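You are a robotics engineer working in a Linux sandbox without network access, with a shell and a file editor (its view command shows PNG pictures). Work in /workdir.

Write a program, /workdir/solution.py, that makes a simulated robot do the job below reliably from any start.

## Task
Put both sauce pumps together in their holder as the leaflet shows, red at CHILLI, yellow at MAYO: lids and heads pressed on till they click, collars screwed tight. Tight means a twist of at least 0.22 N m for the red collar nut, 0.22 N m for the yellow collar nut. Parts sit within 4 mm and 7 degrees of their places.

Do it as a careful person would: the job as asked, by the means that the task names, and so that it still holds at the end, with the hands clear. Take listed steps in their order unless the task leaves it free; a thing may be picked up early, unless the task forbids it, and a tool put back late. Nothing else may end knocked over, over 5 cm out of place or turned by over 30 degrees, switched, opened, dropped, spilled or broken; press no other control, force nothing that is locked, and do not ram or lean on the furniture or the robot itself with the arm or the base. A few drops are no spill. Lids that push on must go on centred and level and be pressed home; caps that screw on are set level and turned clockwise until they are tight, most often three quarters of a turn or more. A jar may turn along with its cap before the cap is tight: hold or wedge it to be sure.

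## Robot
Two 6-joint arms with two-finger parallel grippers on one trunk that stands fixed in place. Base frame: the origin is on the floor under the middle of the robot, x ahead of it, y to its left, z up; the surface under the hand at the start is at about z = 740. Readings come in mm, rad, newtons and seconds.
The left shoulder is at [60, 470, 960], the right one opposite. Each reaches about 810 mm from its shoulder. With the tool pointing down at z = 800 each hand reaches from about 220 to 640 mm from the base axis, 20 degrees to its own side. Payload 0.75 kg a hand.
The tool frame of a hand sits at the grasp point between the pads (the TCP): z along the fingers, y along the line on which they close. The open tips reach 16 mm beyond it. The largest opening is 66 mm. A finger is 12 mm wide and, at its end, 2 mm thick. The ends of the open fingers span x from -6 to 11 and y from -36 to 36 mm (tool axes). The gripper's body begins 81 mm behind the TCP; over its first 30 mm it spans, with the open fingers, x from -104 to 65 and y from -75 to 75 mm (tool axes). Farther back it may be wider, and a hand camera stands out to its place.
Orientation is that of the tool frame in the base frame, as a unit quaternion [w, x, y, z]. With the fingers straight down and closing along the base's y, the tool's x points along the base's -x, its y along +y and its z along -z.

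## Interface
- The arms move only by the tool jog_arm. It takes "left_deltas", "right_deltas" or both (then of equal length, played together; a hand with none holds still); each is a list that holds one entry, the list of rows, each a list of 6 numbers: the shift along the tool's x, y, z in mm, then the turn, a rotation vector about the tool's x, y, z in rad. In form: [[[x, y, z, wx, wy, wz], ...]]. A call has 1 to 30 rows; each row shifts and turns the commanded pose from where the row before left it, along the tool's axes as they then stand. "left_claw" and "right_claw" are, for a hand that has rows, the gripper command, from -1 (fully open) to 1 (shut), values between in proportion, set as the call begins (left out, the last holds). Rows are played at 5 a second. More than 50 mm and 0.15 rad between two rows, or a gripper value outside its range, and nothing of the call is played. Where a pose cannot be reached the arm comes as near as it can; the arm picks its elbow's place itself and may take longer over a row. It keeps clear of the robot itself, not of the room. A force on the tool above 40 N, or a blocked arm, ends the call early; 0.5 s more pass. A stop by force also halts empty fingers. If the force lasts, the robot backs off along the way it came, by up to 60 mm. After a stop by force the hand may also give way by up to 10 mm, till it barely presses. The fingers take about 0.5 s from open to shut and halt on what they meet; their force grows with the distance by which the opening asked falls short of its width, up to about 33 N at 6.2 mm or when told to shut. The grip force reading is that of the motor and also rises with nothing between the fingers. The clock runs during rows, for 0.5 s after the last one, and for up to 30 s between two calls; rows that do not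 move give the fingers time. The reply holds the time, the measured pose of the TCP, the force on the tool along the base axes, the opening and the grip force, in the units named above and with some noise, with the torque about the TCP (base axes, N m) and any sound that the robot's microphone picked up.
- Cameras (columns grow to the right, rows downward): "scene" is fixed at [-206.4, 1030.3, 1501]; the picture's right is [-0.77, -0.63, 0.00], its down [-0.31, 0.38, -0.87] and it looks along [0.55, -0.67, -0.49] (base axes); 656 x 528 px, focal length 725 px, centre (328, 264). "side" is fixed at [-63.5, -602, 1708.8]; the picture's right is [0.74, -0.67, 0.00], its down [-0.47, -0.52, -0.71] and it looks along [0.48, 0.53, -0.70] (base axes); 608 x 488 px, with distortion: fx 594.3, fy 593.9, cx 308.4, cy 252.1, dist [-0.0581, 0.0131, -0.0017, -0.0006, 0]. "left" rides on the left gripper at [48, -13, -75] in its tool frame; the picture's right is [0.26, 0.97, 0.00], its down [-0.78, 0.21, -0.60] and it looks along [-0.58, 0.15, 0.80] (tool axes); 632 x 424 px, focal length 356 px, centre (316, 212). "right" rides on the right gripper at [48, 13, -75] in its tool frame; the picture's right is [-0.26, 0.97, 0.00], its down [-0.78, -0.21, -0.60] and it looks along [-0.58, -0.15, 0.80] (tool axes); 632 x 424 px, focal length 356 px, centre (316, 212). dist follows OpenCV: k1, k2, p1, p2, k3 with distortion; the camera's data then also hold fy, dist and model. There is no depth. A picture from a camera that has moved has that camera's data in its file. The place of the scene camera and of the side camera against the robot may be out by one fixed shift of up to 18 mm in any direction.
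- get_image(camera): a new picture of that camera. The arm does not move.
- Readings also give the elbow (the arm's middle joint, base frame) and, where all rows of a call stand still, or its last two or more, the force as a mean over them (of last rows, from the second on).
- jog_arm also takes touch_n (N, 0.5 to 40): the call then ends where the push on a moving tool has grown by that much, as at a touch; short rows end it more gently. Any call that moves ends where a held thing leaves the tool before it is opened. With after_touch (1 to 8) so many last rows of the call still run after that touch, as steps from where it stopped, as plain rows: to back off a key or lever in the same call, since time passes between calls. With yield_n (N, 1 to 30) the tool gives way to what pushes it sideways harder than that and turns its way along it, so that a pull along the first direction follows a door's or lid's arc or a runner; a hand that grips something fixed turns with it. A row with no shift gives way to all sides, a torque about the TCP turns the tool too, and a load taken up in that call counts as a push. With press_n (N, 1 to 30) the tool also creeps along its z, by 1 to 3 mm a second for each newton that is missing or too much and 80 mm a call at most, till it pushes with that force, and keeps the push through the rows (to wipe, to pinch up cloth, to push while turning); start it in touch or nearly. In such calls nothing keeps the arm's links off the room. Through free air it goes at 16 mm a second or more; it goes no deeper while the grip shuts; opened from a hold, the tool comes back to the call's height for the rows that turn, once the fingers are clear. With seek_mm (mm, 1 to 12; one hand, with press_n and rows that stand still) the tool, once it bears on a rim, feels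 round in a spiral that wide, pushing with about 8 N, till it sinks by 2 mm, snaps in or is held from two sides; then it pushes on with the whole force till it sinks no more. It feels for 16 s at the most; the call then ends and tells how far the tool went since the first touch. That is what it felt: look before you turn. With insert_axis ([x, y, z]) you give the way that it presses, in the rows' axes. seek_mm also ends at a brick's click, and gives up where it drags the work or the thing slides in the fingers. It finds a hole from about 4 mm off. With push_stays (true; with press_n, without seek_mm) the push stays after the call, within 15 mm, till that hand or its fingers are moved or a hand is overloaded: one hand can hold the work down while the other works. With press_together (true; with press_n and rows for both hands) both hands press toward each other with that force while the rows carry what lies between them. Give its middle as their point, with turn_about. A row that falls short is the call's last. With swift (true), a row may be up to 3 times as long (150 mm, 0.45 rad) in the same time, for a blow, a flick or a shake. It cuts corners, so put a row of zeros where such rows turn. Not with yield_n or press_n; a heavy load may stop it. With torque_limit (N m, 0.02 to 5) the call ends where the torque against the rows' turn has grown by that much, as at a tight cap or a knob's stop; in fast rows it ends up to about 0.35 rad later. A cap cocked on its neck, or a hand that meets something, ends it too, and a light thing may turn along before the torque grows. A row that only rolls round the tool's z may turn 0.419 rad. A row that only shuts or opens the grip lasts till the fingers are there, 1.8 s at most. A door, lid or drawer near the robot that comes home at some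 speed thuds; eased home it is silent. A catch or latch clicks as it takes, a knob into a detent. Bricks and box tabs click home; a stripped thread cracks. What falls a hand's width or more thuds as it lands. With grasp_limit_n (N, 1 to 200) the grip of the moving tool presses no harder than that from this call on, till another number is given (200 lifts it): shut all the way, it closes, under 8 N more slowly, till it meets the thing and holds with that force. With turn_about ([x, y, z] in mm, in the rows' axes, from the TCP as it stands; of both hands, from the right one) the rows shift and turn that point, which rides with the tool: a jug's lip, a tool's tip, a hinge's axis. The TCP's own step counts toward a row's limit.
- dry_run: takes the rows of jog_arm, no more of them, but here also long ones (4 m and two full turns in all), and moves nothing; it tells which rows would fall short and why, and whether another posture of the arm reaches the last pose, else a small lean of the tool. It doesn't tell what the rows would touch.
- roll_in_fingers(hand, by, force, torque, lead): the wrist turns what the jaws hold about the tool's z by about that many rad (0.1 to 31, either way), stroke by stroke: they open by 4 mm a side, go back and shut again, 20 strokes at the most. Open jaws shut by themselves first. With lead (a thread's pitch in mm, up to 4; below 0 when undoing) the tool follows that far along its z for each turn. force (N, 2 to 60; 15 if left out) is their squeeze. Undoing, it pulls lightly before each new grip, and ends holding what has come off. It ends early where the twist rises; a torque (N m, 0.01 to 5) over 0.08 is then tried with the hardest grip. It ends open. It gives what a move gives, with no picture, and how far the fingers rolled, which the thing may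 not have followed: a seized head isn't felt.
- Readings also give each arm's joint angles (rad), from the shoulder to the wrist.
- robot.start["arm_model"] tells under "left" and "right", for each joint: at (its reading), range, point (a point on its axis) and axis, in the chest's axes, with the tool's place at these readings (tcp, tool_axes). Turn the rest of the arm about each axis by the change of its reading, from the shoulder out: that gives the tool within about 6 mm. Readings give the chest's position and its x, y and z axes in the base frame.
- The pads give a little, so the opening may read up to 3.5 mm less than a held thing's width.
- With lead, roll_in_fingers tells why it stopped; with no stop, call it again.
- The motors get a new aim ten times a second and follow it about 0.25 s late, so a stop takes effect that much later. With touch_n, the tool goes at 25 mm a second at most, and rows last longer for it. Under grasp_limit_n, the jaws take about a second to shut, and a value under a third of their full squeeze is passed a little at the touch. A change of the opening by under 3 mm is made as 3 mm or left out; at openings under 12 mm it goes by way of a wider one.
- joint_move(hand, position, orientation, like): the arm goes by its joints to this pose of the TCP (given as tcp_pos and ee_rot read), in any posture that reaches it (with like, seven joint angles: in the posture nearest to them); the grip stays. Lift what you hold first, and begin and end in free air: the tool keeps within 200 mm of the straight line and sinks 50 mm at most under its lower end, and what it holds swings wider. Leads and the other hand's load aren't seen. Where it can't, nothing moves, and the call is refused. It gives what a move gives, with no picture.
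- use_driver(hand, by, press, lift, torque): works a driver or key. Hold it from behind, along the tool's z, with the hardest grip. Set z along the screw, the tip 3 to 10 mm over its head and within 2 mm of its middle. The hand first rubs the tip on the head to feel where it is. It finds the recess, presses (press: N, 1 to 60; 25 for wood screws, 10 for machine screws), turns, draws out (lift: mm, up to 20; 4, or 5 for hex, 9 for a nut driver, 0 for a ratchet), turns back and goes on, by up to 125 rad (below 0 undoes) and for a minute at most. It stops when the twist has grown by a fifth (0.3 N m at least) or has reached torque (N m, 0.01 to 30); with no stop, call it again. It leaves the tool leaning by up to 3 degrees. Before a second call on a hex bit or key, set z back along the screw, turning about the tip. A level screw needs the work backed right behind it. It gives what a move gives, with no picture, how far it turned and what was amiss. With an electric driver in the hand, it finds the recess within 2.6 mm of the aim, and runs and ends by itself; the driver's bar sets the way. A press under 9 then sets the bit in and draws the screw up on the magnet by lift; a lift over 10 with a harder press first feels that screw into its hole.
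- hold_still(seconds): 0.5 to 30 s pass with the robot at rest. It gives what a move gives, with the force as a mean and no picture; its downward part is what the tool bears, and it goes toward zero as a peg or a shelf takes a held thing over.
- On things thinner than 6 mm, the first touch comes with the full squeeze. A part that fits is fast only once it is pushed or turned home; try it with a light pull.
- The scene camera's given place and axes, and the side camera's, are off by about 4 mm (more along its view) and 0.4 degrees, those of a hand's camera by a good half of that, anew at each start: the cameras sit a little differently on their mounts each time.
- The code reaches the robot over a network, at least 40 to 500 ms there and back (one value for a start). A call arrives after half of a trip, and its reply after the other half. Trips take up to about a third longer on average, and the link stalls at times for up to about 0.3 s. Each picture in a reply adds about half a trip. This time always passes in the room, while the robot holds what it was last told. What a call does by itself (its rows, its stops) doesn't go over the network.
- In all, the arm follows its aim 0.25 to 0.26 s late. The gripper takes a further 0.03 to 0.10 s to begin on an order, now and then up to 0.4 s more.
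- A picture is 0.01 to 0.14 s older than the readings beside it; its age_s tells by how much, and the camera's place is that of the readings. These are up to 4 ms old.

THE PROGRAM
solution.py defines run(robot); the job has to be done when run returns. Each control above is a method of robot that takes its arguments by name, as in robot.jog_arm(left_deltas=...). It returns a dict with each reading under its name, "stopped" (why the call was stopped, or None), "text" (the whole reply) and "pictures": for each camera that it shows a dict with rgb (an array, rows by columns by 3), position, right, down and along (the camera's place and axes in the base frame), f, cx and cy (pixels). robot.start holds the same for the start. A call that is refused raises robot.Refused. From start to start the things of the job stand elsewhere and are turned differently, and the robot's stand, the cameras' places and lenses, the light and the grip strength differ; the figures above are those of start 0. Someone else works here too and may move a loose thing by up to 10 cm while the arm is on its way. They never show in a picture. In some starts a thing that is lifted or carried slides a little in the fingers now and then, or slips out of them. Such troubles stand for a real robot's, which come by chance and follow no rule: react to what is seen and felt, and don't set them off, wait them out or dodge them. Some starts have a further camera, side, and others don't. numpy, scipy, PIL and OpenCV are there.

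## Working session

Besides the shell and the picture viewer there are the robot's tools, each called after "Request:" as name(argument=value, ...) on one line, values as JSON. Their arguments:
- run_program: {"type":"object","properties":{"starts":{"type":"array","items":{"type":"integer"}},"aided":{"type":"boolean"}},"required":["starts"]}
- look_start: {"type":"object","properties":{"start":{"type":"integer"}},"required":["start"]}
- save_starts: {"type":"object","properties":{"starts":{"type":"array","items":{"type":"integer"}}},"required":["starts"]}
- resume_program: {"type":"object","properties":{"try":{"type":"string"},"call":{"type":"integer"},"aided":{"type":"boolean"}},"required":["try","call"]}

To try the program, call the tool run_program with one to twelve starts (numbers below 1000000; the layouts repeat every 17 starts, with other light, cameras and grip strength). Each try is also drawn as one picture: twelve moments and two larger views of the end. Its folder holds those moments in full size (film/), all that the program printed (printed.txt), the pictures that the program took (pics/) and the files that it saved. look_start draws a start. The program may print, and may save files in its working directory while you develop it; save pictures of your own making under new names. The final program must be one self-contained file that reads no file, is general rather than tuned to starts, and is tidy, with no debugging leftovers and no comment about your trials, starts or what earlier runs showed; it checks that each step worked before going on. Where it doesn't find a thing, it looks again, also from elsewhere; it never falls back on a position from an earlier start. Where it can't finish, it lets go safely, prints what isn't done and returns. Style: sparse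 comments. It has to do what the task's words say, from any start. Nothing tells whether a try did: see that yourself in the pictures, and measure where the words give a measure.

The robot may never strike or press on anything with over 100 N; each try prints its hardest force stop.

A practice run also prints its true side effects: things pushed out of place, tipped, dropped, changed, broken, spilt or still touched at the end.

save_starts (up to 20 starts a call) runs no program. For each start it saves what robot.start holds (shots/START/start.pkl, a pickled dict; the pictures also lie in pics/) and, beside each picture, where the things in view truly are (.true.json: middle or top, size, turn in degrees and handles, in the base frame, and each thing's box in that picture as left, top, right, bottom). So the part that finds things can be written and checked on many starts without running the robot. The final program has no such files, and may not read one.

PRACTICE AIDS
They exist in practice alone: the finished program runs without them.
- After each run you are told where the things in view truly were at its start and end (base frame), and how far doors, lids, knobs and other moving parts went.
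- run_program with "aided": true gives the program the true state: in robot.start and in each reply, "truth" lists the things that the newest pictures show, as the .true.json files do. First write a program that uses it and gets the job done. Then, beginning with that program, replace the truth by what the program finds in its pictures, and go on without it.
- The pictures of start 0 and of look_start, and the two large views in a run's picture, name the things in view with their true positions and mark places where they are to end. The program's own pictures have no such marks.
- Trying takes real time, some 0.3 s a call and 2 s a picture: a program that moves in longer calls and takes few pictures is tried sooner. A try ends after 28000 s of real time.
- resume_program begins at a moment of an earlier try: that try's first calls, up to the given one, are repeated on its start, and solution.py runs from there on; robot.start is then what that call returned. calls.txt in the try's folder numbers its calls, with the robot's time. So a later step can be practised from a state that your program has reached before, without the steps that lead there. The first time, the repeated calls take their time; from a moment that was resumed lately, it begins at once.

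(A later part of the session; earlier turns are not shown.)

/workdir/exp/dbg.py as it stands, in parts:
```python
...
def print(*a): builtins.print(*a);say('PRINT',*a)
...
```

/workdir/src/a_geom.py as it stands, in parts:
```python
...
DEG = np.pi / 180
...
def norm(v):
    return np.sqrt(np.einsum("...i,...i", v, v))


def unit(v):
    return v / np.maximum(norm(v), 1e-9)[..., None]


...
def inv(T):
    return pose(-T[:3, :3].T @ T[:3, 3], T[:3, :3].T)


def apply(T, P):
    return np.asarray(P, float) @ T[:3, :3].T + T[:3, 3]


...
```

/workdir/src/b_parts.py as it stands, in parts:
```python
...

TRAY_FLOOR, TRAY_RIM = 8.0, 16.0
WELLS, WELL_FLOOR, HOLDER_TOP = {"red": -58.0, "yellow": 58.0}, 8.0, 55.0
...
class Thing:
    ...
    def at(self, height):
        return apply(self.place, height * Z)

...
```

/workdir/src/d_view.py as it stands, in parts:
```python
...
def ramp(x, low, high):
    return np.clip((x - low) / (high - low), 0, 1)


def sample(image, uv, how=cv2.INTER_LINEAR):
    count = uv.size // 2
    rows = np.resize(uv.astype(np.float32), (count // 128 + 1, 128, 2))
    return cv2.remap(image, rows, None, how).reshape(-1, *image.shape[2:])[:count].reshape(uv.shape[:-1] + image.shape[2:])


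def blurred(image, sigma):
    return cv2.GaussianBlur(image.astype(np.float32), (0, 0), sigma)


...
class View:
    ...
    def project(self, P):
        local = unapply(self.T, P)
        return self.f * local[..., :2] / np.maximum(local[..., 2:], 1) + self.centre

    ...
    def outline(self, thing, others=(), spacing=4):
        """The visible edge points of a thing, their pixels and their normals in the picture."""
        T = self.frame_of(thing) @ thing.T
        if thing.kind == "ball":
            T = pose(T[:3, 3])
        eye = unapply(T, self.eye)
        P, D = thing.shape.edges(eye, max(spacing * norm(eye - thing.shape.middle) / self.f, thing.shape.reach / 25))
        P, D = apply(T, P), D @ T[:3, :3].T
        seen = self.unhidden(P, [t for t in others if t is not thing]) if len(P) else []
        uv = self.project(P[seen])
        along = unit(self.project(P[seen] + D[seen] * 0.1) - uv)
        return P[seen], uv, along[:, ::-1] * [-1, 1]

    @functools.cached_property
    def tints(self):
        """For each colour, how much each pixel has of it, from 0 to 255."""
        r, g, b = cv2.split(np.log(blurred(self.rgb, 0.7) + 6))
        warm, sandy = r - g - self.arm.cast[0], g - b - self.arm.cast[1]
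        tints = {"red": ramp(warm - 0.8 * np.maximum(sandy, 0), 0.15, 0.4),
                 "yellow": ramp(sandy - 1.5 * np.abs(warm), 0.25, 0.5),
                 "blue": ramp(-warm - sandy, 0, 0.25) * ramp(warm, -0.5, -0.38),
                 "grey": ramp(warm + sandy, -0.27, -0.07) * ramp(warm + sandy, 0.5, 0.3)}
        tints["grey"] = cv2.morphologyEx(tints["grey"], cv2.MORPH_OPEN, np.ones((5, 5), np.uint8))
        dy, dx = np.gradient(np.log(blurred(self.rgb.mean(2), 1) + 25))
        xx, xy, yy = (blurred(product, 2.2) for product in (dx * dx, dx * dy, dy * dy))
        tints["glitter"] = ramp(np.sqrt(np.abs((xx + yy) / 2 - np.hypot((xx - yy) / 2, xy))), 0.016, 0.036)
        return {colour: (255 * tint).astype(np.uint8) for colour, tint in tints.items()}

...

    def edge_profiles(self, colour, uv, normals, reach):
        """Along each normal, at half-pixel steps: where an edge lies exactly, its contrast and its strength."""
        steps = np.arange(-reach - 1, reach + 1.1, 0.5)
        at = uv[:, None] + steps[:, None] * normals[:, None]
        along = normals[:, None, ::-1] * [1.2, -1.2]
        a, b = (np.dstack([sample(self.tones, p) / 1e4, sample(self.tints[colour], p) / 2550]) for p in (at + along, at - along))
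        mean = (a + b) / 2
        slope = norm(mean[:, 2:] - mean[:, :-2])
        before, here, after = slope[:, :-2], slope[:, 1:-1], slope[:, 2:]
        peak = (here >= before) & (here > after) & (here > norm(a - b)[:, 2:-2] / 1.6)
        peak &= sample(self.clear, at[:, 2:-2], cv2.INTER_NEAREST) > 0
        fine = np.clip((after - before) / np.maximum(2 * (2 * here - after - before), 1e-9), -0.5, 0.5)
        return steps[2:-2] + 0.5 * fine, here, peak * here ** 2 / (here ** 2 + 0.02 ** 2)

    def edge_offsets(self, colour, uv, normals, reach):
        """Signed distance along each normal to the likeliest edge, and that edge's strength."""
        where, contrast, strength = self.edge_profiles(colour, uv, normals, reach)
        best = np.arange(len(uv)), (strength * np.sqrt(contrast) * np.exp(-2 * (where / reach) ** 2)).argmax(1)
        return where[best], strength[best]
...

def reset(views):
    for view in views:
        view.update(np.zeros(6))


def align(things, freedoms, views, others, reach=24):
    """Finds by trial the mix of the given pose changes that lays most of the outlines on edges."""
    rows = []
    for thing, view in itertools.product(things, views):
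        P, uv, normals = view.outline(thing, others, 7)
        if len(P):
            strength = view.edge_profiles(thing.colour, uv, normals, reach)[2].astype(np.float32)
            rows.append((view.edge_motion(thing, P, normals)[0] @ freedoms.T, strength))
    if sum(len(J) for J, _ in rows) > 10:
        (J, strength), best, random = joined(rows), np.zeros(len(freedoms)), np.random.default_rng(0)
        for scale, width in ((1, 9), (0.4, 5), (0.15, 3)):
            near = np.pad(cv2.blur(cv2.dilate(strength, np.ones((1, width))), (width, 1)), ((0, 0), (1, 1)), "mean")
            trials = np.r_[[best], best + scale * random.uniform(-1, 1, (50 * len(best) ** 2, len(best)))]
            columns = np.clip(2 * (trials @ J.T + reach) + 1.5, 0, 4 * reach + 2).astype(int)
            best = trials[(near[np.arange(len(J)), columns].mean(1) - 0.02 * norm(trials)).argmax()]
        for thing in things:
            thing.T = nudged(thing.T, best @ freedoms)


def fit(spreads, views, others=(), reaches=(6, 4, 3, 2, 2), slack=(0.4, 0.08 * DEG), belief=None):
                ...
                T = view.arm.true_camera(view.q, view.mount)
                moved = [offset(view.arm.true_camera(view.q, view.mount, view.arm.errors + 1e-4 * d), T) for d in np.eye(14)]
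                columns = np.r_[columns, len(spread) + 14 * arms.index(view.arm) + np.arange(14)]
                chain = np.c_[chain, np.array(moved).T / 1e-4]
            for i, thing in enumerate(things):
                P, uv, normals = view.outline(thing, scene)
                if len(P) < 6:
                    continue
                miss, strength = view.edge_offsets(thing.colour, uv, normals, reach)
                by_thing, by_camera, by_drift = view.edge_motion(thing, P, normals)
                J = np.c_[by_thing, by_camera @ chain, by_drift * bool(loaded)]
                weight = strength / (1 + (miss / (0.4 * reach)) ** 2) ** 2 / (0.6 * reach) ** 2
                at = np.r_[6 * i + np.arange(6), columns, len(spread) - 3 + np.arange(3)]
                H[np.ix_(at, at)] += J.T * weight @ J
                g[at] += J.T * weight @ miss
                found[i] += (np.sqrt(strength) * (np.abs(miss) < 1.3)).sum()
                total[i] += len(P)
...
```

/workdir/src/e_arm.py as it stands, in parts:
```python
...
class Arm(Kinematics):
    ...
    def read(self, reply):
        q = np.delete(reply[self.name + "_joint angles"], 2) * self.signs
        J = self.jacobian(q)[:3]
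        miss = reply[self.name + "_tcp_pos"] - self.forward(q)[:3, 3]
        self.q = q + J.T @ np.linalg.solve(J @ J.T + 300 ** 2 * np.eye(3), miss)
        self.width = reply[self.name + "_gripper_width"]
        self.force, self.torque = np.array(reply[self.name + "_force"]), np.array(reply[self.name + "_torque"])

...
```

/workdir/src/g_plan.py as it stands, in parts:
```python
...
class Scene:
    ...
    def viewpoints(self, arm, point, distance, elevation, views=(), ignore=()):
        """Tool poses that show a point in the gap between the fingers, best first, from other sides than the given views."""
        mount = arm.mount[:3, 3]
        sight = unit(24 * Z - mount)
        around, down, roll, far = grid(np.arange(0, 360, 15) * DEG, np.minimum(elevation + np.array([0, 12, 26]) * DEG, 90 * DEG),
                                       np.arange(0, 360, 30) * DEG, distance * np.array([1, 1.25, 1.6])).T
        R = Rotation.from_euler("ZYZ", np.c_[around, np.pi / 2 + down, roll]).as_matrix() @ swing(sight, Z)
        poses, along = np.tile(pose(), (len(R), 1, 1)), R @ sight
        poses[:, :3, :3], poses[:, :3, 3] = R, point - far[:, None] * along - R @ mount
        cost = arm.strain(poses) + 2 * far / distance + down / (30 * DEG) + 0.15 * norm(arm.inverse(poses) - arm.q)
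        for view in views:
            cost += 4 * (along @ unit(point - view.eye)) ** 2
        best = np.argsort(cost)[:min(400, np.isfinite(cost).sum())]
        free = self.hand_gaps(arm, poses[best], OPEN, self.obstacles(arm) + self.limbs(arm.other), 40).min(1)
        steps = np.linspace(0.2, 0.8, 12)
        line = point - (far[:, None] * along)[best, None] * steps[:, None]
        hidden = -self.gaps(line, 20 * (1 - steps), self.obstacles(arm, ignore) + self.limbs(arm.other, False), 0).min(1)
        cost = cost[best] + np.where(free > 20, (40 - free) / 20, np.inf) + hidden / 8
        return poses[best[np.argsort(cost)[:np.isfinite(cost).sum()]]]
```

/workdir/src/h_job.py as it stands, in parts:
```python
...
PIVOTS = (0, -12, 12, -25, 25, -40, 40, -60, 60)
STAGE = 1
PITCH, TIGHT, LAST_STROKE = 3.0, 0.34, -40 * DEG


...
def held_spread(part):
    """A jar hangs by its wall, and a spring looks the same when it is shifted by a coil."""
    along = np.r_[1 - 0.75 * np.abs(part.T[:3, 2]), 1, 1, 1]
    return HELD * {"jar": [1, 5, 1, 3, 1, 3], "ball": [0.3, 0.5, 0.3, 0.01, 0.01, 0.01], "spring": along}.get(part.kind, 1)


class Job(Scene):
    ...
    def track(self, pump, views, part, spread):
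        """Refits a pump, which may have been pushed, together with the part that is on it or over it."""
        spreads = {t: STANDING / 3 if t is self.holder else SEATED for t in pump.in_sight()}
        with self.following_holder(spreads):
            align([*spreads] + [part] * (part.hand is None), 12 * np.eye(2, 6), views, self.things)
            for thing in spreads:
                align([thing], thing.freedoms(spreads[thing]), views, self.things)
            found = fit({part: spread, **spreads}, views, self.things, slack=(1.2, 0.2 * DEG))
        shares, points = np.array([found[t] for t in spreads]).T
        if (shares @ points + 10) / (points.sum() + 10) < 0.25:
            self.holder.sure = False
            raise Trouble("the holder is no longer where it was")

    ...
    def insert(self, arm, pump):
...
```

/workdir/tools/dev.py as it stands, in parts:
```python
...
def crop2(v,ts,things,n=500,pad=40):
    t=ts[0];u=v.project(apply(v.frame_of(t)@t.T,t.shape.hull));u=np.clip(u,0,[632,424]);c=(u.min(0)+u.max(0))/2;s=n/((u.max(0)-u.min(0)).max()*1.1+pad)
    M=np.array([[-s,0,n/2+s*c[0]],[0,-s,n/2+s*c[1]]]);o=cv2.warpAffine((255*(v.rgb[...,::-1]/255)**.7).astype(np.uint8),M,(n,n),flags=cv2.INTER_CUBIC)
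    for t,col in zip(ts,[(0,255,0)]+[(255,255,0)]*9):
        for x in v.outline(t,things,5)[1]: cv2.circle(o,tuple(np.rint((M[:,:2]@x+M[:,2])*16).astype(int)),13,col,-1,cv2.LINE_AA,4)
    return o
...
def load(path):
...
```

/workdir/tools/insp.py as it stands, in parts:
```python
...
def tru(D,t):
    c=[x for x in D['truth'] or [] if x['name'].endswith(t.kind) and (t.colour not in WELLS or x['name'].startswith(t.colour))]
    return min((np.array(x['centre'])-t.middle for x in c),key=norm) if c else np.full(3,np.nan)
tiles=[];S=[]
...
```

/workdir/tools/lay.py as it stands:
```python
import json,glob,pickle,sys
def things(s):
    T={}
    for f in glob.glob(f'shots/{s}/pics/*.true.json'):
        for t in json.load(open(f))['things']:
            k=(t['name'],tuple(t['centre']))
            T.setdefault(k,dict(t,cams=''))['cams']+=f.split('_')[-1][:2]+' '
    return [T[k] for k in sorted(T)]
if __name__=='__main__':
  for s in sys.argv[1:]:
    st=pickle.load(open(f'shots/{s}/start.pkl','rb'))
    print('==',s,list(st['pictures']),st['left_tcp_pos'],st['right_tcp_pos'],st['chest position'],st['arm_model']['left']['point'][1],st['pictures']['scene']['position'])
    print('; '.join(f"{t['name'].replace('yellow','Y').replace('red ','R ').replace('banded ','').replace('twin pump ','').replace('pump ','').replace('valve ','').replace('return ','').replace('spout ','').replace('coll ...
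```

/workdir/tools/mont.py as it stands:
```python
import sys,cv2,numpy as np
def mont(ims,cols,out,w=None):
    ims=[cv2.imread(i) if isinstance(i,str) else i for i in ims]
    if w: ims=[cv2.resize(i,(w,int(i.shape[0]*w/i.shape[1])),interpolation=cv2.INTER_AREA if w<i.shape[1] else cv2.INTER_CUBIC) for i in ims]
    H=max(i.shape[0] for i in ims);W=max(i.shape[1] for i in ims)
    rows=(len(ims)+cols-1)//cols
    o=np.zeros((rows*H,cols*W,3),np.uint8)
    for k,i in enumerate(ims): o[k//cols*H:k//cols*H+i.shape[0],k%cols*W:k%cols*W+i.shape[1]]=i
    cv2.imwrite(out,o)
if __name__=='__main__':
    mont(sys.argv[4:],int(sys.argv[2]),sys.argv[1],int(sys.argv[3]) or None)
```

View /workdir/view/a.png

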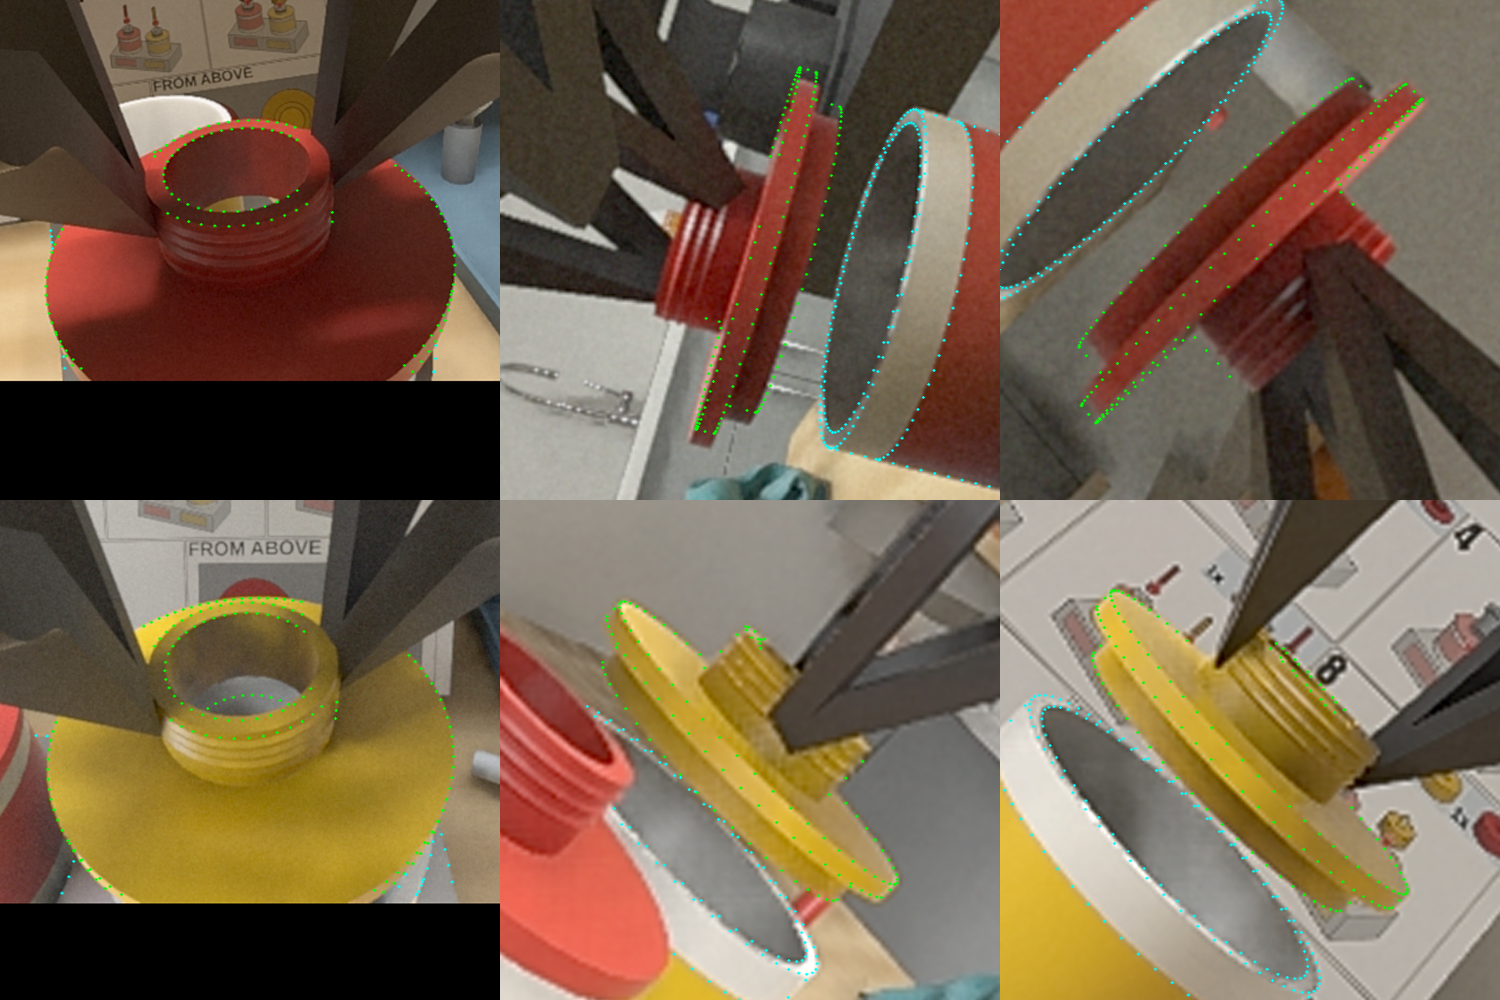

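```bash
cd /workdir && python3 - <<'E'
import sys
sys.path.insert(0,'tools'); from sub import sub
sub('src/d_view.py','''        for scale, width in ((1, 9), (0.4, 5), (0.15, 3)):
''','''        leverage = (J @ np.linalg.inv(J.T @ J + 10 * np.eye(len(best))) * J).sum(1) ** LEV
        for scale, width in ((1, 9), (0.4, 5), (0.15, 3)):
''')
sub('src/d_view.py','near[np.arange(len(J)), columns].mean(1) - 0.02','near[np.arange(len(J)), columns] @ leverage / leverage.sum() - 0.02')
sub('src/d_view.py','def reset(views)','LEV = 1\n\n\ndef reset(views)')
sub('src/h_job.py','self.things, slack=(1.2, 0.2 * DEG))','self.things, REACHES, slack=(1.2, 0.2 * DEG))')
sub('src/h_job.py','STAGE = 1\n','STAGE = 1\nREACHES = (6, 4, 3, 2, 2)\n')
E
for o in "LEV=1" "LEV=0.5" "REACHES=(8,6,6,4,3,2,2)" ; do echo $o; python3 tools/insp.py 'runs/035*/dbg/*inspect_lid.pkl' Q=1 $o; done
```

```text
LEV=1
lid 2 12 share 0.750 0.856  err old 1.71 new 1.40 max 3.8 2.8
lid 3 30 share 0.697 0.820  err old 1.44 new 0.92 max 2.9 3.5
LEV=0.5
lid 2 12 share 0.753 0.862  err old 1.71 new 1.41 max 3.8 3.1
lid 3 30 share 0.699 0.819  err old 1.44 new 1.03 max 2.9 3.3
REACHES=(8,6,6,4,3,2,2)
lid 2 12 share 0.749 0.855  err old 1.71 new 1.35 max 3.8 2.7
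lid 3 30 share 0.702 0.823  err old 1.44 new 0.96 max 2.9 3.5
```

```bash
cd /workdir && (python3 tools/insp.py 'runs/035*/dbg/*inspect_*.pkl' "REACHES=(8,6,4,3,2,2)" > /tmp/i1.txt &  python3 tools/insp.py 'runs/035*/dbg/*inspect_*.pkl' STAGE=0 "REACHES=(8,6,4,3,2,2)" > /tmp/i0.txt; wait); grep share /tmp/i1.txt; echo; grep share /tmp/i0.txt; grep -v share /tmp/i1.txt | python3 -c "
import sys,re,numpy as np
for l in sys.stdin:
    m=re.search(r'new \[(.*?)\]',l)
    if m and np.linalg.norm([float(x) for x in m[1].split()][:2])>1.8 and l.split()[2]=='3': print(l,end='')"
```

```text
jar 2 12 share 0.832 0.794  err old 1.14 new 0.74 max 2.4 1.4
jar 3 15 share 0.771 0.760  err old 0.84 new 0.81 max 2.1 1.9
lid 2 12 share 0.749 0.856  err old 1.71 new 1.36 max 3.8 2.8
lid 3 30 share 0.699 0.822  err old 1.44 new 0.96 max 2.9 3.5
barrel 2 11 share 0.702 0.775  err old 1.83 new 1.44 max 3.5 2.9
barrel 3 12 share 0.755 0.813  err old 0.96 new 0.91 max 1.7 1.7
ball 3 10 share 0.565 0.738  err old 1.76 new 2.19 max 2.9 5.3
spring 3 13 share 0.589 0.721  err old 1.35 new 1.62 max 2.2 4.4
plunger 2 10 share 0.842 0.654  err old 1.23 new 1.56 max 2.1 2.7
plunger 3 6 share 0.744 0.779  err old 0.92 new 1.14 max 1.3 1.9
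nut 2 3 share 0.826 0.826  err old 1.60 new 1.50 max 2.5 2.3
nut 3 3 share 0.812 0.711  err old 1.31 new 1.03 max 1.9 1.5

jar 2 12 share 0.830 0.799  err old 1.14 new 0.70 max 2.4 1.3
jar 3 15 share 0.770 0.755  err old 0.84 new 0.88 max 2.1 1.9
lid 2 12 share 0.731 0.842  err old 1.71 new 1.43 max 3.8 3.6
lid 3 30 share 0.693 0.824  err old 1.44 new 1.17 max 2.9 2.8
barrel 2 11 share 0.699 0.778  err old 1.83 new 1.42 max 3.5 2.8
barrel 3 12 share 0.739 0.814  err old 0.96 new 1.09 max 1.7 3.4
ball 3 10 share 0.566 0.738  err old 1.76 new 2.18 max 2.9 5.2
spring 3 13 share 0.571 0.738  err old 1.35 new 1.26 max 2.2 2.0
plunger 2 10 share 0.824 0.673  err old 1.23 new 1.27 max 2.1 2.6
plunger 3 6 share 0.733 0.783  err old 0.92 new 0.90 max 1.3 1.5
nut 2 3 share 0.826 0.799  err old 1.60 new 1.29 max 2.5 2.3
nut 3 3 share 0.794 0.668  err old 1.31 new 1.24 max 1.9 1.7
0 0549_ball 3 0.50 0.80 old [-2.4 -1.   0.7] new [-2.4 -1.1  0.7] dr [-0.3  1.5  0.2] piv [-0. -0. -0.]
0 0729_spring 3 0.75 0.79 old [ 1.6 -0.8 -1.2] new [ 1.7 -0.6 -1.2] dr [-0.  -1.  -0.1] piv [ 0.2 -3.4 -0.1]
0 0780_spring 3 0.55 0.74 old [-0.1  1.2 -4. ] new [ 1.1  1.7 -0.6] dr [ 0.4 -0.7  1. ] piv [-0.1 -5.5  0. ]
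11 0699_ball 3 0.66 0.66 old [-0.6  2.9 -1.8] new [-0.9  3.8 -0.4] dr [-0.3 -1.3 -1.4] piv [-0. -0.  0.]
11 0756_ball 3 0.47 0.71 old [-2.1 -0.8  1.1] new [-2.4 -0.9  1.5] dr [ 1.   0.2 -0.5] piv [ 0.  0. -0.]
11 0853_spring 3 0.53 0.72 old [-1.3 -1.1  2.1] new [-1.3 -1.4  0.5] dr [ 0.5  0.6 -0.1] piv [-0.1  0.1  0. ]
11 1012_plunger 3 0.69 0.68 old [-0.1 -1.1 -1.3] new [-1.8  0.7 -1.2] dr [ 0.3 -1.4  0.9] piv [-0.   1.5  0. ]
3 0177_jar 3 0.72 0.75 old [-0.6  0.4 -0.6] new [-0.2  1.9 -1.4] dr [0.1 0.5 1.5] piv [ 1.9  0.6 -1.1]
3 0807_lid 3 0.72 0.82 old [ 0.8 -0.1 -1. ] new [-0.  -3.5 -0.5] dr [ 2.   1.5 -0.4] piv [-0.   0.2  0. ]
9 0611_ball 3 0.68 0.77 old [ 1.9 -0.1 -1.4] new [ 4.8 -2.1 -2.5] dr [ 1.1 -0.2 -1. ] piv [-0. -0.  0.]
9 0708_spring 3 0.58 0.62 old [ 0.9  0.2 -4.5] new [ 3.4 -0.7 -1.7] dr [-0.4  1.2  2.2] piv [-1.2 -6.6  1. ]
9 0735_spring 3 0.57 0.58 old [ 0.2  0.3 -5.3] new [ 4.4 -0.2 -8.1] dr [-2.1  0.2 -1.2] piv [ -0.7 -10.1   0.5]
```

```bash
cd /workdir && python3 - <<'E'
import sys
sys.path.insert(0,'tools'); from sub import sub
sub('tools/insp.py',"return min((np.array(x['centre'])-t.middle for x in c),key=norm)","m=t.middle if t.hand or t.kind!='barrel' else t.at(129)-64.5*Z\n    return min((np.array(x['centre'])-m for x in c),key=norm)")
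sub('src/h_job.py','REACHES = (6, 4, 3, 2, 2)','REACHES = (8, 6, 4, 3, 2, 2)')
E
python3 tools/insp.py 'runs/035_start3/dbg/0807*inspect_lid.pkl' 'runs/035_start9/dbg/0611*inspect*.pkl' 'runs/035_start9/dbg/0735*inspect*.pkl' PIC=3 N=420
```

```text
3 0807_lid 3 0.72 0.82 old [ 0.8 -0.1 -1. ] new [-0.  -3.5 -0.5] dr [ 2.   1.5 -0.4] piv [-0.   0.2  0. ]
9 0611_ball 3 0.68 0.77 old [ 1.2 -0.1 -1.4] new [ 4.5 -2.3 -2.5] dr [ 1.1 -0.2 -1. ] piv [-0. -0.  0.]
9 0735_spring 3 0.57 0.58 old [-0.5  0.4 -5.3] new [ 3.7 -0.3 -8.1] dr [-2.1  0.2 -1.2] piv [ -0.7 -10.1   0.5]
lid 3 1 share 0.722 0.818  err old 0.80 new 3.51 max 0.8 3.5
ball 3 1 share 0.684 0.765  err old 1.19 new 5.06 max 1.2 5.1
spring 3 1 share 0.565 0.582  err old 0.59 new 3.70 max 0.6 3.7
```

View /workdir/view/a.png

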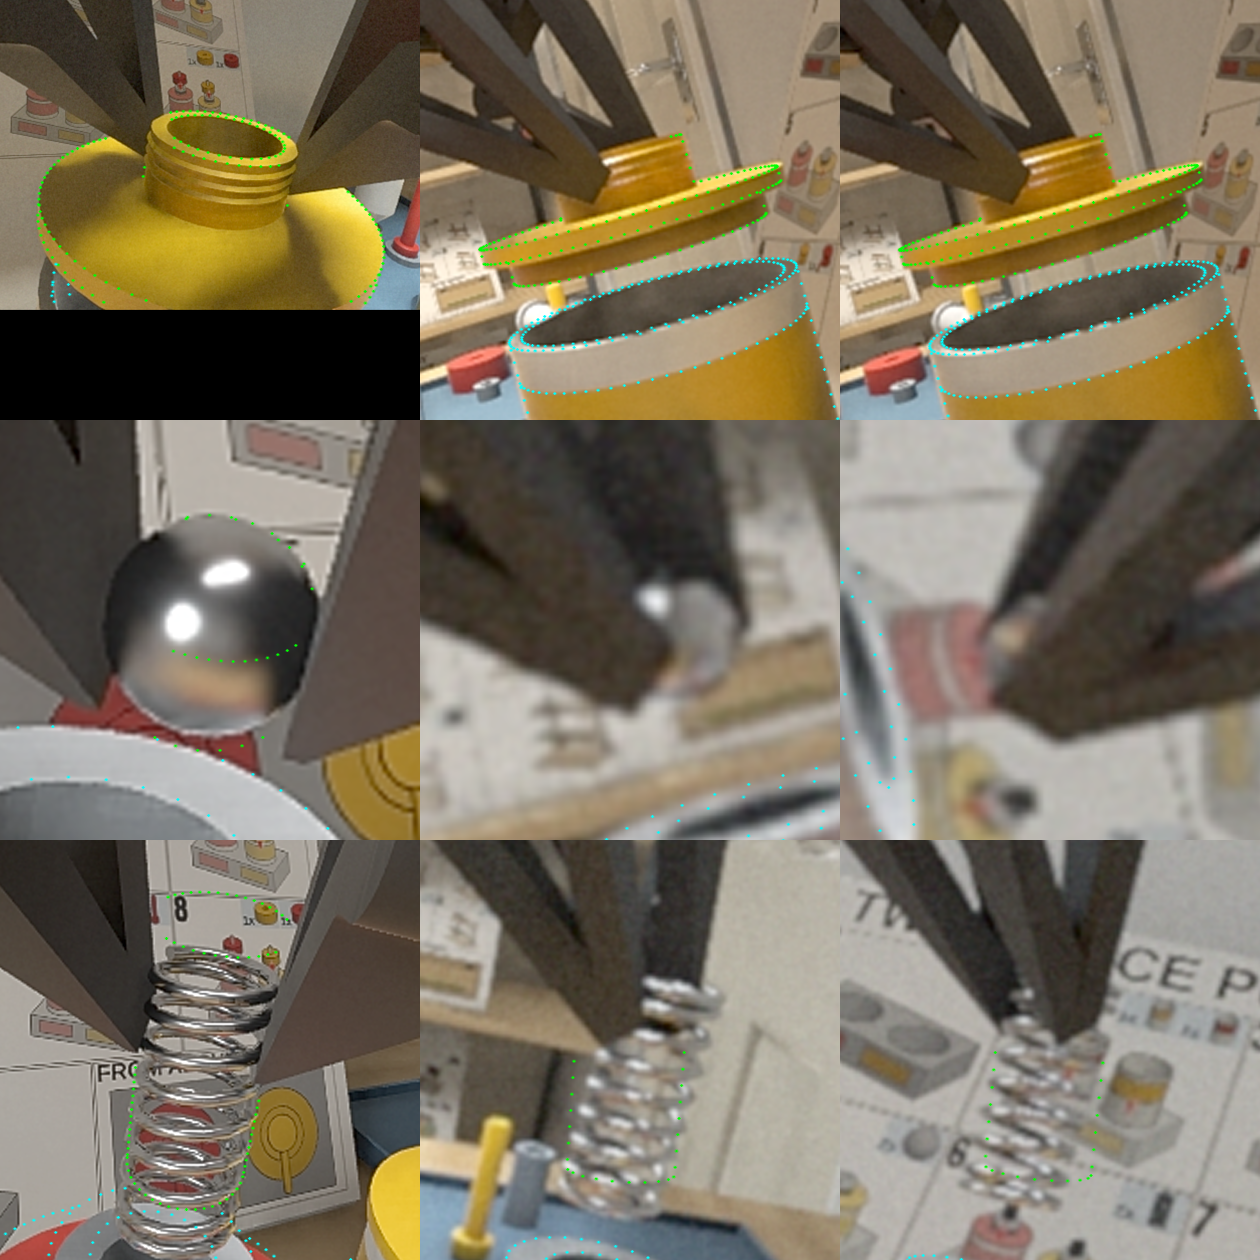

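```bash
cd /workdir && sed -n 129,160p src/a_geom.py; sed -n 206,253p src/a_geom.py; ls runs/035*/dbg/*spring.pkl | sed 's/.*start//;s/dbg.//;s/_spring.pkl//' | tr '\n' ' '
cat > tools/coil.py <<'E'
exec(open('tools/dev.py').read())
tiles=[]
def disk(d): d=int(d)|1;return cv2.getStructuringElement(cv2.MORPH_ELLIPSE,(d,d))
def coils(v,pitch):
    g=np.log(blurred(v.rgb.mean(2),0.7)+25)
    dy,dx=np.gradient(g);b=ramp(np.hypot(dx,dy),0.03,0.11).astype(np.float32)
    c=cv2.morphologyEx(b,cv2.MORPH_CLOSE,disk(0.9*pitch))
    return b,blurred(cv2.morphologyEx(c,cv2.MORPH_OPEN,disk(2*pitch)),1)
for f in [x for p in sys.argv[1:] for x in sorted(glob.glob(p))]:
    V,K,ts,D=load(f);t=ts[0]
    for v in V[:3]:
        pitch=5.3*v.f/norm(v.eye-t.middle);rgb=v.rgb
        tiles.append(crop2(v,[t],K,200));b,c=coils(v,pitch)
        v.rgb=(255*np.dstack([c,0.5*b,0.5*b])).astype(np.uint8);tiles.append(crop2(v,[t],K,200))
c=8;tiles+=[0*tiles[0]]*(-len(tiles)%c);cv2.imwrite('view/a.png',np.vstack([np.hstack(tiles[k:k+c]) for k in range(0,len(tiles),c)]))
E
python3 tools/coil.py 'runs/035_start9/dbg/07[03]*inspect_spring.pkl' 'runs/035_start0/dbg/0780*inspect_spring.pkl' 'runs/035_start11/dbg/0853*inspect_spring.pkl' 'runs/035_start3/dbg/*spring.pkl' 'runs/035_start12/dbg/*confirm_spring.pkl'
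```

```text
class Lathe:
    """A solid of revolution about z; the (r, z) profile runs anticlockwise."""

    def __init__(self, profile, rims=None):
        self.profile = np.array(profile, float)
        self.a, self.b = self.profile, np.roll(self.profile, -1, 0)
        if rims is None:
            out = self.b - self.a
            into = np.roll(out, 1, 0)
            convex = into[:, 0] * out[:, 1] - into[:, 1] * out[:, 0] >= 0
            rims = self.a[convex & (self.a[:, 0] > 0)]
        self.rims = rims
        self.radius, self.top = self.profile.max(0)
        self.foot = self.profile[:, 1].min()
        solid = np.zeros((int(4 * (self.top - self.foot + 40)), int(4 * (self.radius + 20))), np.uint8)
        cv2.fillPoly(solid, [np.rint(4 * (self.profile + [0, 20 - self.foot])).astype(np.int32)], 1)
        self.field = (cv2.distanceTransform(1 - solid, cv2.DIST_L2, 5) - cv2.distanceTransform(solid, cv2.DIST_L2, 5)) / 4
        self.hull = np.concatenate([circle_points(r, z, 12)[0] for r, z in rims])
        walls = np.concatenate([line_points(a, b, 12)[0] for a, b in zip(self.a, self.b) if b[1] > a[1]])
        self.skin = np.concatenate([self.hull] + [circle_points(r, z, 20)[0] for r, z in walls])

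    def edges(self, eye, step):
        found = [circle_points(r, z, step) for r, z in self.rims]
        for (r0, z0), (r1, z1) in zip(self.a, self.b):
            if z1 - z0 > 2:
                c = (r0 + (r1 - r0) * (eye[2] - z0) / (z1 - z0)) / max(norm(eye[:2]), 1e-6)
                for side in (-1, 1) if abs(c) < 1 else ():
                    out = heading(bearing(eye) + side * np.arccos(c))
                    found.append(line_points(r0 * out + z0 * Z, r1 * out + z1 * Z, step))
        return joined(found)

    def hit(self, eye, rays):
class Sphere:
    """A mirror ball; the horizon that it reflects is one of its edges."""

    def __init__(self, radius):
        self.radius = radius
        self.hull = self.skin = radius * unit(grid(*[(-1, 0, 1)] * 3))

    def edges(self, eye, step):
        z = self.radius ** 2 / norm(eye)
        R = swing(Z, unit(eye))
        level, along = circle_points(1, 0, step / self.radius)
        horizon = unit(level + unit(eye))
        return joined([[v @ R.T for v in circle_points(np.sqrt(self.radius ** 2 - z * z), z, step)],
                       [self.radius * horizon, unit(unit(level + 0.01 * along + unit(eye)) - horizon)]])

    def hit(self, eye, rays):
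        b = rays @ eye
        disc = b * b - eye @ eye + self.radius ** 2
        return np.where((disc > 0) & (b < 0), -b - np.sqrt(np.abs(disc)), np.inf)

    def distance(self, P):
        return norm(P) - self.radius


class Shape:
    """A union of solids, each at its own pose."""

    def __init__(self, *solids):
        self.solids = [s if isinstance(s, tuple) else (s, pose()) for s in solids]
        self.hull = np.concatenate([apply(T, s.hull) for s, T in self.solids])
        self.low, self.high = self.hull.min(0), self.hull.max(0)
        self.middle, self.reach = (self.low + self.high) / 2, norm(self.high - self.low) / 2

    def edges(self, eye, step):
        found = []
        for solid, T in self.solids:
            P, D = solid.edges(unapply(T, eye), step)
            found.append((apply(T, P), D @ T[:3, :3].T))
        P, D = joined(found)
        seen = self.hit(eye, unit(P - eye)) > norm(P - eye) - 1.0
        return P[seen], D[seen]

    def hit(self, eye, rays):
        return np.min([s.hit(unapply(T, eye), rays @ T[:3, :3]) for s, T in self.solids], 0)

    def distance(self, P):
        return np.min([s.distance(unapply(T, P)) for s, T in self.solids], 0)

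0/0631_confirm 0/0662_confirm 0/0683_inspect 0/0709_confirm 0/0729_inspect 0/0753_check_seat 0/0757_confirm 0/0780_inspect 0/0803_check_seat 11/0773_confirm 11/0796_inspect 11/0826_check_seat 11/0832_confirm 11/0853_inspect 11/0869_inspect 11/0890_check_seat 12/0540_confirm 12/0559_inspect 12/0582_confirm 12/0603_inspect 12/0643_inspect 12/0663_check_seat 12/0669_confirm 12/0693_inspect 12/0707_check_seat 3/1114_confirm 9/0690_confirm 9/0708_inspect 9/0735_inspect 9/0746_check_seat 9/0752_confirm 9/0776_inspect 9/0805_check_seat 
```

View /workdir/view/a.png

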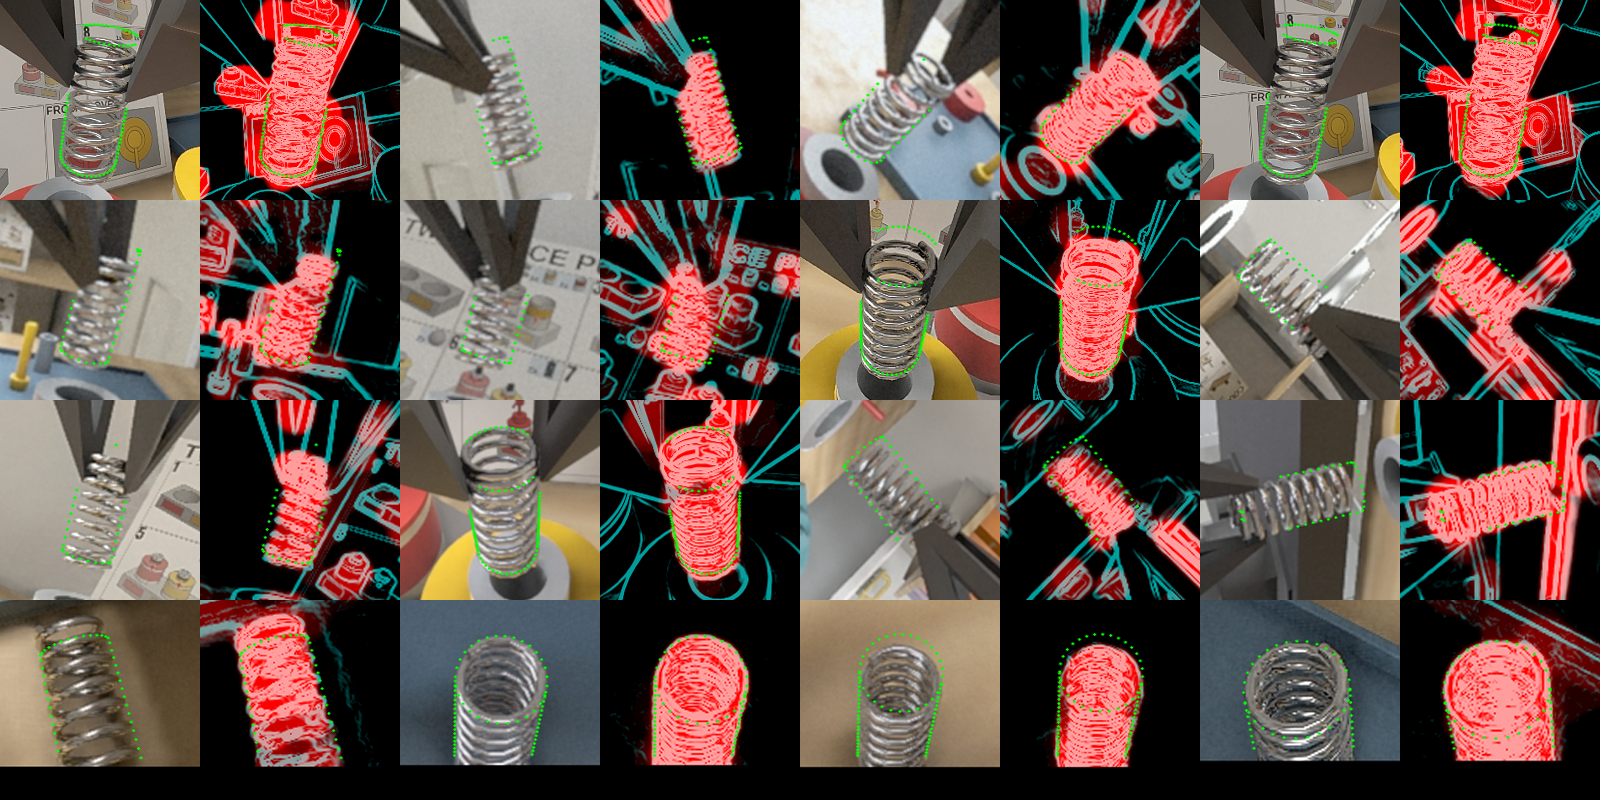

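```bash
cd /workdir && python3 - <<'E'
import sys
sys.path.insert(0,'tools'); from sub import sub
sub('src/d_view.py','''        along = unit(self.project(P[seen] + D[seen] * 0.1) - uv)
        return P[seen], uv, along[:, ::-1] * [-1, 1]
''','''        P, normals = P[seen], unit(self.project(P[seen] + D[seen] * 0.1) - uv)[:, ::-1] * [-1, 1]
        if thing.kind == "spring":
            hull = self.project(apply(T, thing.shape.hull))
            normals *= np.sign((normals * (uv - hull.mean(0))).sum(1, keepdims=True))
            outer = (normals * uv).sum(1) > (normals @ hull.T).max(1) - 1
            return P[outer], uv[outer], normals[outer]
        return P, uv, normals
''')
sub('src/d_view.py','''        return {colour: (255 * tint)''','''        tints["busy"] = ramp(np.hypot(dx, dy), *BUSY)
        return {colour: (255 * tint)''')
sub('src/d_view.py','LEV = 1\n','LEV = 1\nBUSY, WINDOW, BLOOM, GAIN = (0.025, 0.1), 0.8, 1.0, 0.12\n')
sub('src/d_view.py','''    def edge_profiles(self, colour, uv, normals, reach):
        """Along each normal, at half-pixel steps: where an edge lies exactly, its contrast and its strength."""
        steps = np.arange(-reach - 1, reach + 1.1, 0.5)
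        at = uv[:, None] + steps[:, None] * normals[:, None]
        along = normals[:, None, ::-1] * [1.2, -1.2]
        a, b = (np.dstack([sample(self.tones, p) / 1e4, sample(self.tints[colour], p) / 2550]) for p in (at + along, at - along))
        mean = (a + b) / 2
        slope = norm(mean[:, 2:] - mean[:, :-2])
        before, here, after = slope[:, :-2], slope[:, 1:-1], slope[:, 2:]
        peak = (here >= before) & (here > after) & (here > norm(a - b)[:, 2:-2] / 1.6)
        peak &= sample(self.clear, at[:, 2:-2], cv2.INTER_NEAREST) > 0
        fine = np.clip((after - before) / np.maximum(2 * (2 * here - after - before), 1e-9), -0.5, 0.5)
        return steps[2:-2] + 0.5 * fine, here, peak * here ** 2 / (here ** 2 + 0.02 ** 2)

    def edge_offsets(self, colour, uv, normals, reach):
        """Signed distance along each normal to the likeliest edge, and that edge's strength."""
        where, contrast, strength = self.edge_profiles(colour, uv, normals, reach)
''','''    def colour_slopes(self, thing, uv, normals, reach):
        """How fast the colour changes along each normal, and whether it does so across it."""
        probes = (across(uv, normals, reach + 0.5, aside) for aside in (-1.2, 1.2))
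        a, b = (np.dstack([sample(self.tones, at) / 1e4, sample(self.tints[thing.colour], at) / 2550]) for at in probes)
        slope = norm((a + b)[:, 2:] - (a + b)[:, :-2]) / 2
        return slope, slope > norm(a - b)[:, 1:-1] / 1.6

    def coil_slopes(self, thing, uv, normals, reach):
        """A spring ends where the picture becomes less busy."""
        coil = COIL * self.f / norm(self.eye - thing.middle)
        window = int(np.ceil(WINDOW * coil))
        probes = (across(uv + BLOOM * normals, normals, reach + window, aside * coil) for aside in np.linspace(-0.4, 0.4, 5))
        busy = np.mean([sample(self.tints["busy"], at) / 255 for at in probes], 0)
        slope = ndimage.convolve1d(busy, np.sign(np.arange(-2 * window, 2 * window + 1)) / (2 * window))[:, 2 * window:-2 * window]
        return GAIN * np.maximum(slope, 0), slope > 0.1

    def edge_profiles(self, thing, uv, normals, reach):
        """Along each normal, at half-pixel steps: where an edge lies exactly, its contrast and its strength."""
        slope, valid = (self.coil_slopes if thing.kind == "spring" else self.colour_slopes)(thing, uv, normals, reach + 0.5)
        before, here, after = slope[:, :-2], slope[:, 1:-1], slope[:, 2:]
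        peak = (here >= before) & (here > after) & valid[:, 1:-1]
        peak &= sample(self.clear, across(uv, normals, reach), cv2.INTER_NEAREST) > 0
        fine = np.clip((after - before) / np.maximum(2 * (2 * here - after - before), 1e-9), -0.5, 0.5)
        return np.arange(-reach, reach + 0.1, 0.5) + 0.5 * fine, here, peak * here ** 2 / (here ** 2 + 0.02 ** 2)

    def edge_offsets(self, thing, uv, normals, reach):
        """Signed distance along each normal to the likeliest edge, and that edge's strength."""
        where, contrast, strength = self.edge_profiles(thing, uv, normals, reach)
''')
sub('src/d_view.py','view.edge_profiles(thing.colour,','view.edge_profiles(thing,')
sub('src/d_view.py','view.edge_offsets(thing.colour,','view.edge_offsets(thing,')
sub('src/d_view.py','''def blurred(''','''def across(uv, normals, reach, aside=0):
    """Places at half-pixel steps along each normal."""
    return (uv + aside * normals[:, ::-1] * [1, -1])[:, None] + np.arange(-reach, reach + 0.1, 0.5)[:, None] * normals[:, None]


def blurred(''')
sub('src/b_parts.py','TRAY_FLOOR, TRAY_RIM = 8.0, 16.0','TRAY_FLOOR, TRAY_RIM, COIL = 8.0, 16.0, 5.3')
sub('src/d_view.py','leverage.sum() - 0.02 * norm(trials))','leverage.sum() - 0.3 / np.sqrt(len(J)) * norm(trials))')
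sub('src/d_view.py','if sum(len(J) for J, _ in rows) > 10:','if len(freedoms) and sum(len(J) for J, _ in rows) > 15:')
sub('src/h_job.py','"ball": [0.3, 0.5, 0.3, 0.01, 0.01, 0.01]','"ball": [0.05, 0.3, 0.05, 0.01, 0.01, 0.01]')
sub('src/g_plan.py','cost += 4 * (along @ unit(point - view.eye)) ** 2','cost += 3 / (0.2 + norm(np.cross(along, unit(point - view.eye))))')
E
python3 tools/insp.py 'runs/035*/dbg/*inspect_ball.pkl' ; python3 tools/insp.py 'runs/035*/dbg/*inspect_spring.pkl' PIC=9 N=190
```

```text
0 0549_ball 3 0.49 0.80 old [-2.6 -0.9  0.7] new [-1.9 -0.5  0.6] dr [-0.3  1.5  0.2] piv [-0. -0. -0.]
0 0612_ball 3 0.60 0.69 old [ 0.4  0.4 -0.7] new [-0.2  1.   0.4] dr [ 0.8 -0.6 -0.9] piv [-0. -0. -0.]
11 0699_ball 3 0.31 0.63 old [-0.4  0.6 -1.9] new [-0.6  1.3  0.8] dr [-0.3 -1.3 -1.4] piv [ 0.  0. -0.]
11 0756_ball 3 0.25 0.71 old [-2.4 -0.5  1.1] new [-0.9  0.5  1. ] dr [ 1.   0.2 -0.5] piv [ 0.  0. -0.]
12 0476_ball 3 0.49 0.75 old [0.5 0.2 0.1] new [-0.4  0.5  0.9] dr [ 0.6 -0.3 -0.4] piv [ 0. -0.  0.]
12 0523_ball 3 0.16 0.73 old [-0.1 -0.5 -0.3] new [-0.4 -0.5  1.4] dr [ 0.7 -0.1 -1. ] piv [-0.  0. -0.]
3 1038_ball 3 0.21 0.76 old [-0.4  0.8 -2. ] new [-0.5  0.6  2.1] dr [ 0.1 -0.8 -1.6] piv [ 0.  0. -0.]
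3 1090_ball 3 0.28 0.70 old [ 0.9 -0.3 -0.1] new [0.6 1.4 1.1] dr [-0.6 -1.6 -0.6] piv [-0.  0. -0.]
9 0611_ball 3 0.37 0.77 old [ 1.2 -0.1 -1.4] new [0.2 1.3 0.4] dr [ 1.2 -0.2 -0.9] piv [ 0.  0. -0.]
9 0672_ball 3 0.40 0.82 old [-1.8 -0.5  0.5] new [-1.9 -0.4  0.1] dr [ 0.6 -0.9  0.1] piv [ 0. -0.  0.]
ball 3 10 share 0.356 0.735  err old 1.25 new 1.23 max 2.8 2.0
0 0683_spring 3 0.64 0.81 old [ 2.  -1.3 -2.2] new [ 1.8 -1.1 -2.1] dr [ 0.6 -1.3 -0.8] piv [-0.  -3.6  0. ]
0 0729_spring 3 0.54 0.79 old [ 1.5 -1.1 -1.2] new [ 2.2 -0.9 -2.4] dr [ 0.  -1.4  0.3] piv [-0.1 -2.3  0.1]
0 0780_spring 3 0.54 0.77 old [ 0.4  0.3 -4. ] new [-0.   0.3 -0.2] dr [ 1.2 -0.8  0. ] piv [ 0.1 -2.7 -0. ]
11 0796_spring 3 0.47 0.62 old [ 0.3 -1.9 -0.3] new [ 0.  -0.6  1.3] dr [-0.6 -1.1 -1.1] piv [ 0.7  0.3 -0.2]
11 0853_spring 3 0.55 0.75 old [-1.4 -0.6  2.1] new [-0.9 -0.5  2.1] dr [0.6 0.6 0.3] piv [ 0.5 -3.1 -0.1]
11 0869_spring 3 0.41 0.72 old [ 0.4 -0.5  1.3] new [-0.4 -0.5 -1.1] dr [0.3 0.6 0. ] piv [ 0.8 -3.8 -0.2]
12 0559_spring 3 0.58 0.73 old [ 2.1 -0.5 -2. ] new [ 1.2 -0.5 -1.2] dr [ 1.  -1.  -0.3] piv [ 0.6 -3.8 -0.2]
12 0603_spring 3 0.52 0.75 old [-1.   0.5  1.3] new [ 0.8 -1.3 -1. ] dr [ 1.  -0.9 -0.6] piv [-0.5 -6.1  0.2]
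12 0643_spring 3 0.59 0.71 old [-0.4  1.   2.1] new [ 1.8 -1.  -1.4] dr [ 0.7 -0.9 -0. ] piv [-0.6 -3.   0.2]
12 0693_spring 3 0.59 0.75 old [-0.9 -0.6 -3.9] new [ 1.6  0.5 -1.2] dr [ 1.2  0.6 -0.2] piv [ 1.6 -8.5 -0.7]
9 0708_spring 3 0.42 0.67 old [ 0.3  0.5 -4.5] new [0.3 0.5 0.4] dr [0.3 0.9 0.4] piv [ 0.8 -6.6 -0.7]
9 0735_spring 3 0.41 0.70 old [-0.5  0.4 -5.3] new [ 0.1  1.  -1.8] dr [-0.5  0.6  1.5] piv [-0.9  4.7  0.7]
9 0776_spring 3 0.54 0.78 old [-1.  -0.9  3. ] new [ 1.7  0.9 -1.1] dr [-0.2  0.   0.3] piv [ 0.7 -7.  -0.2]
spring 3 13 share 0.524 0.737  err old 1.28 new 1.34 max 2.3 2.4
```

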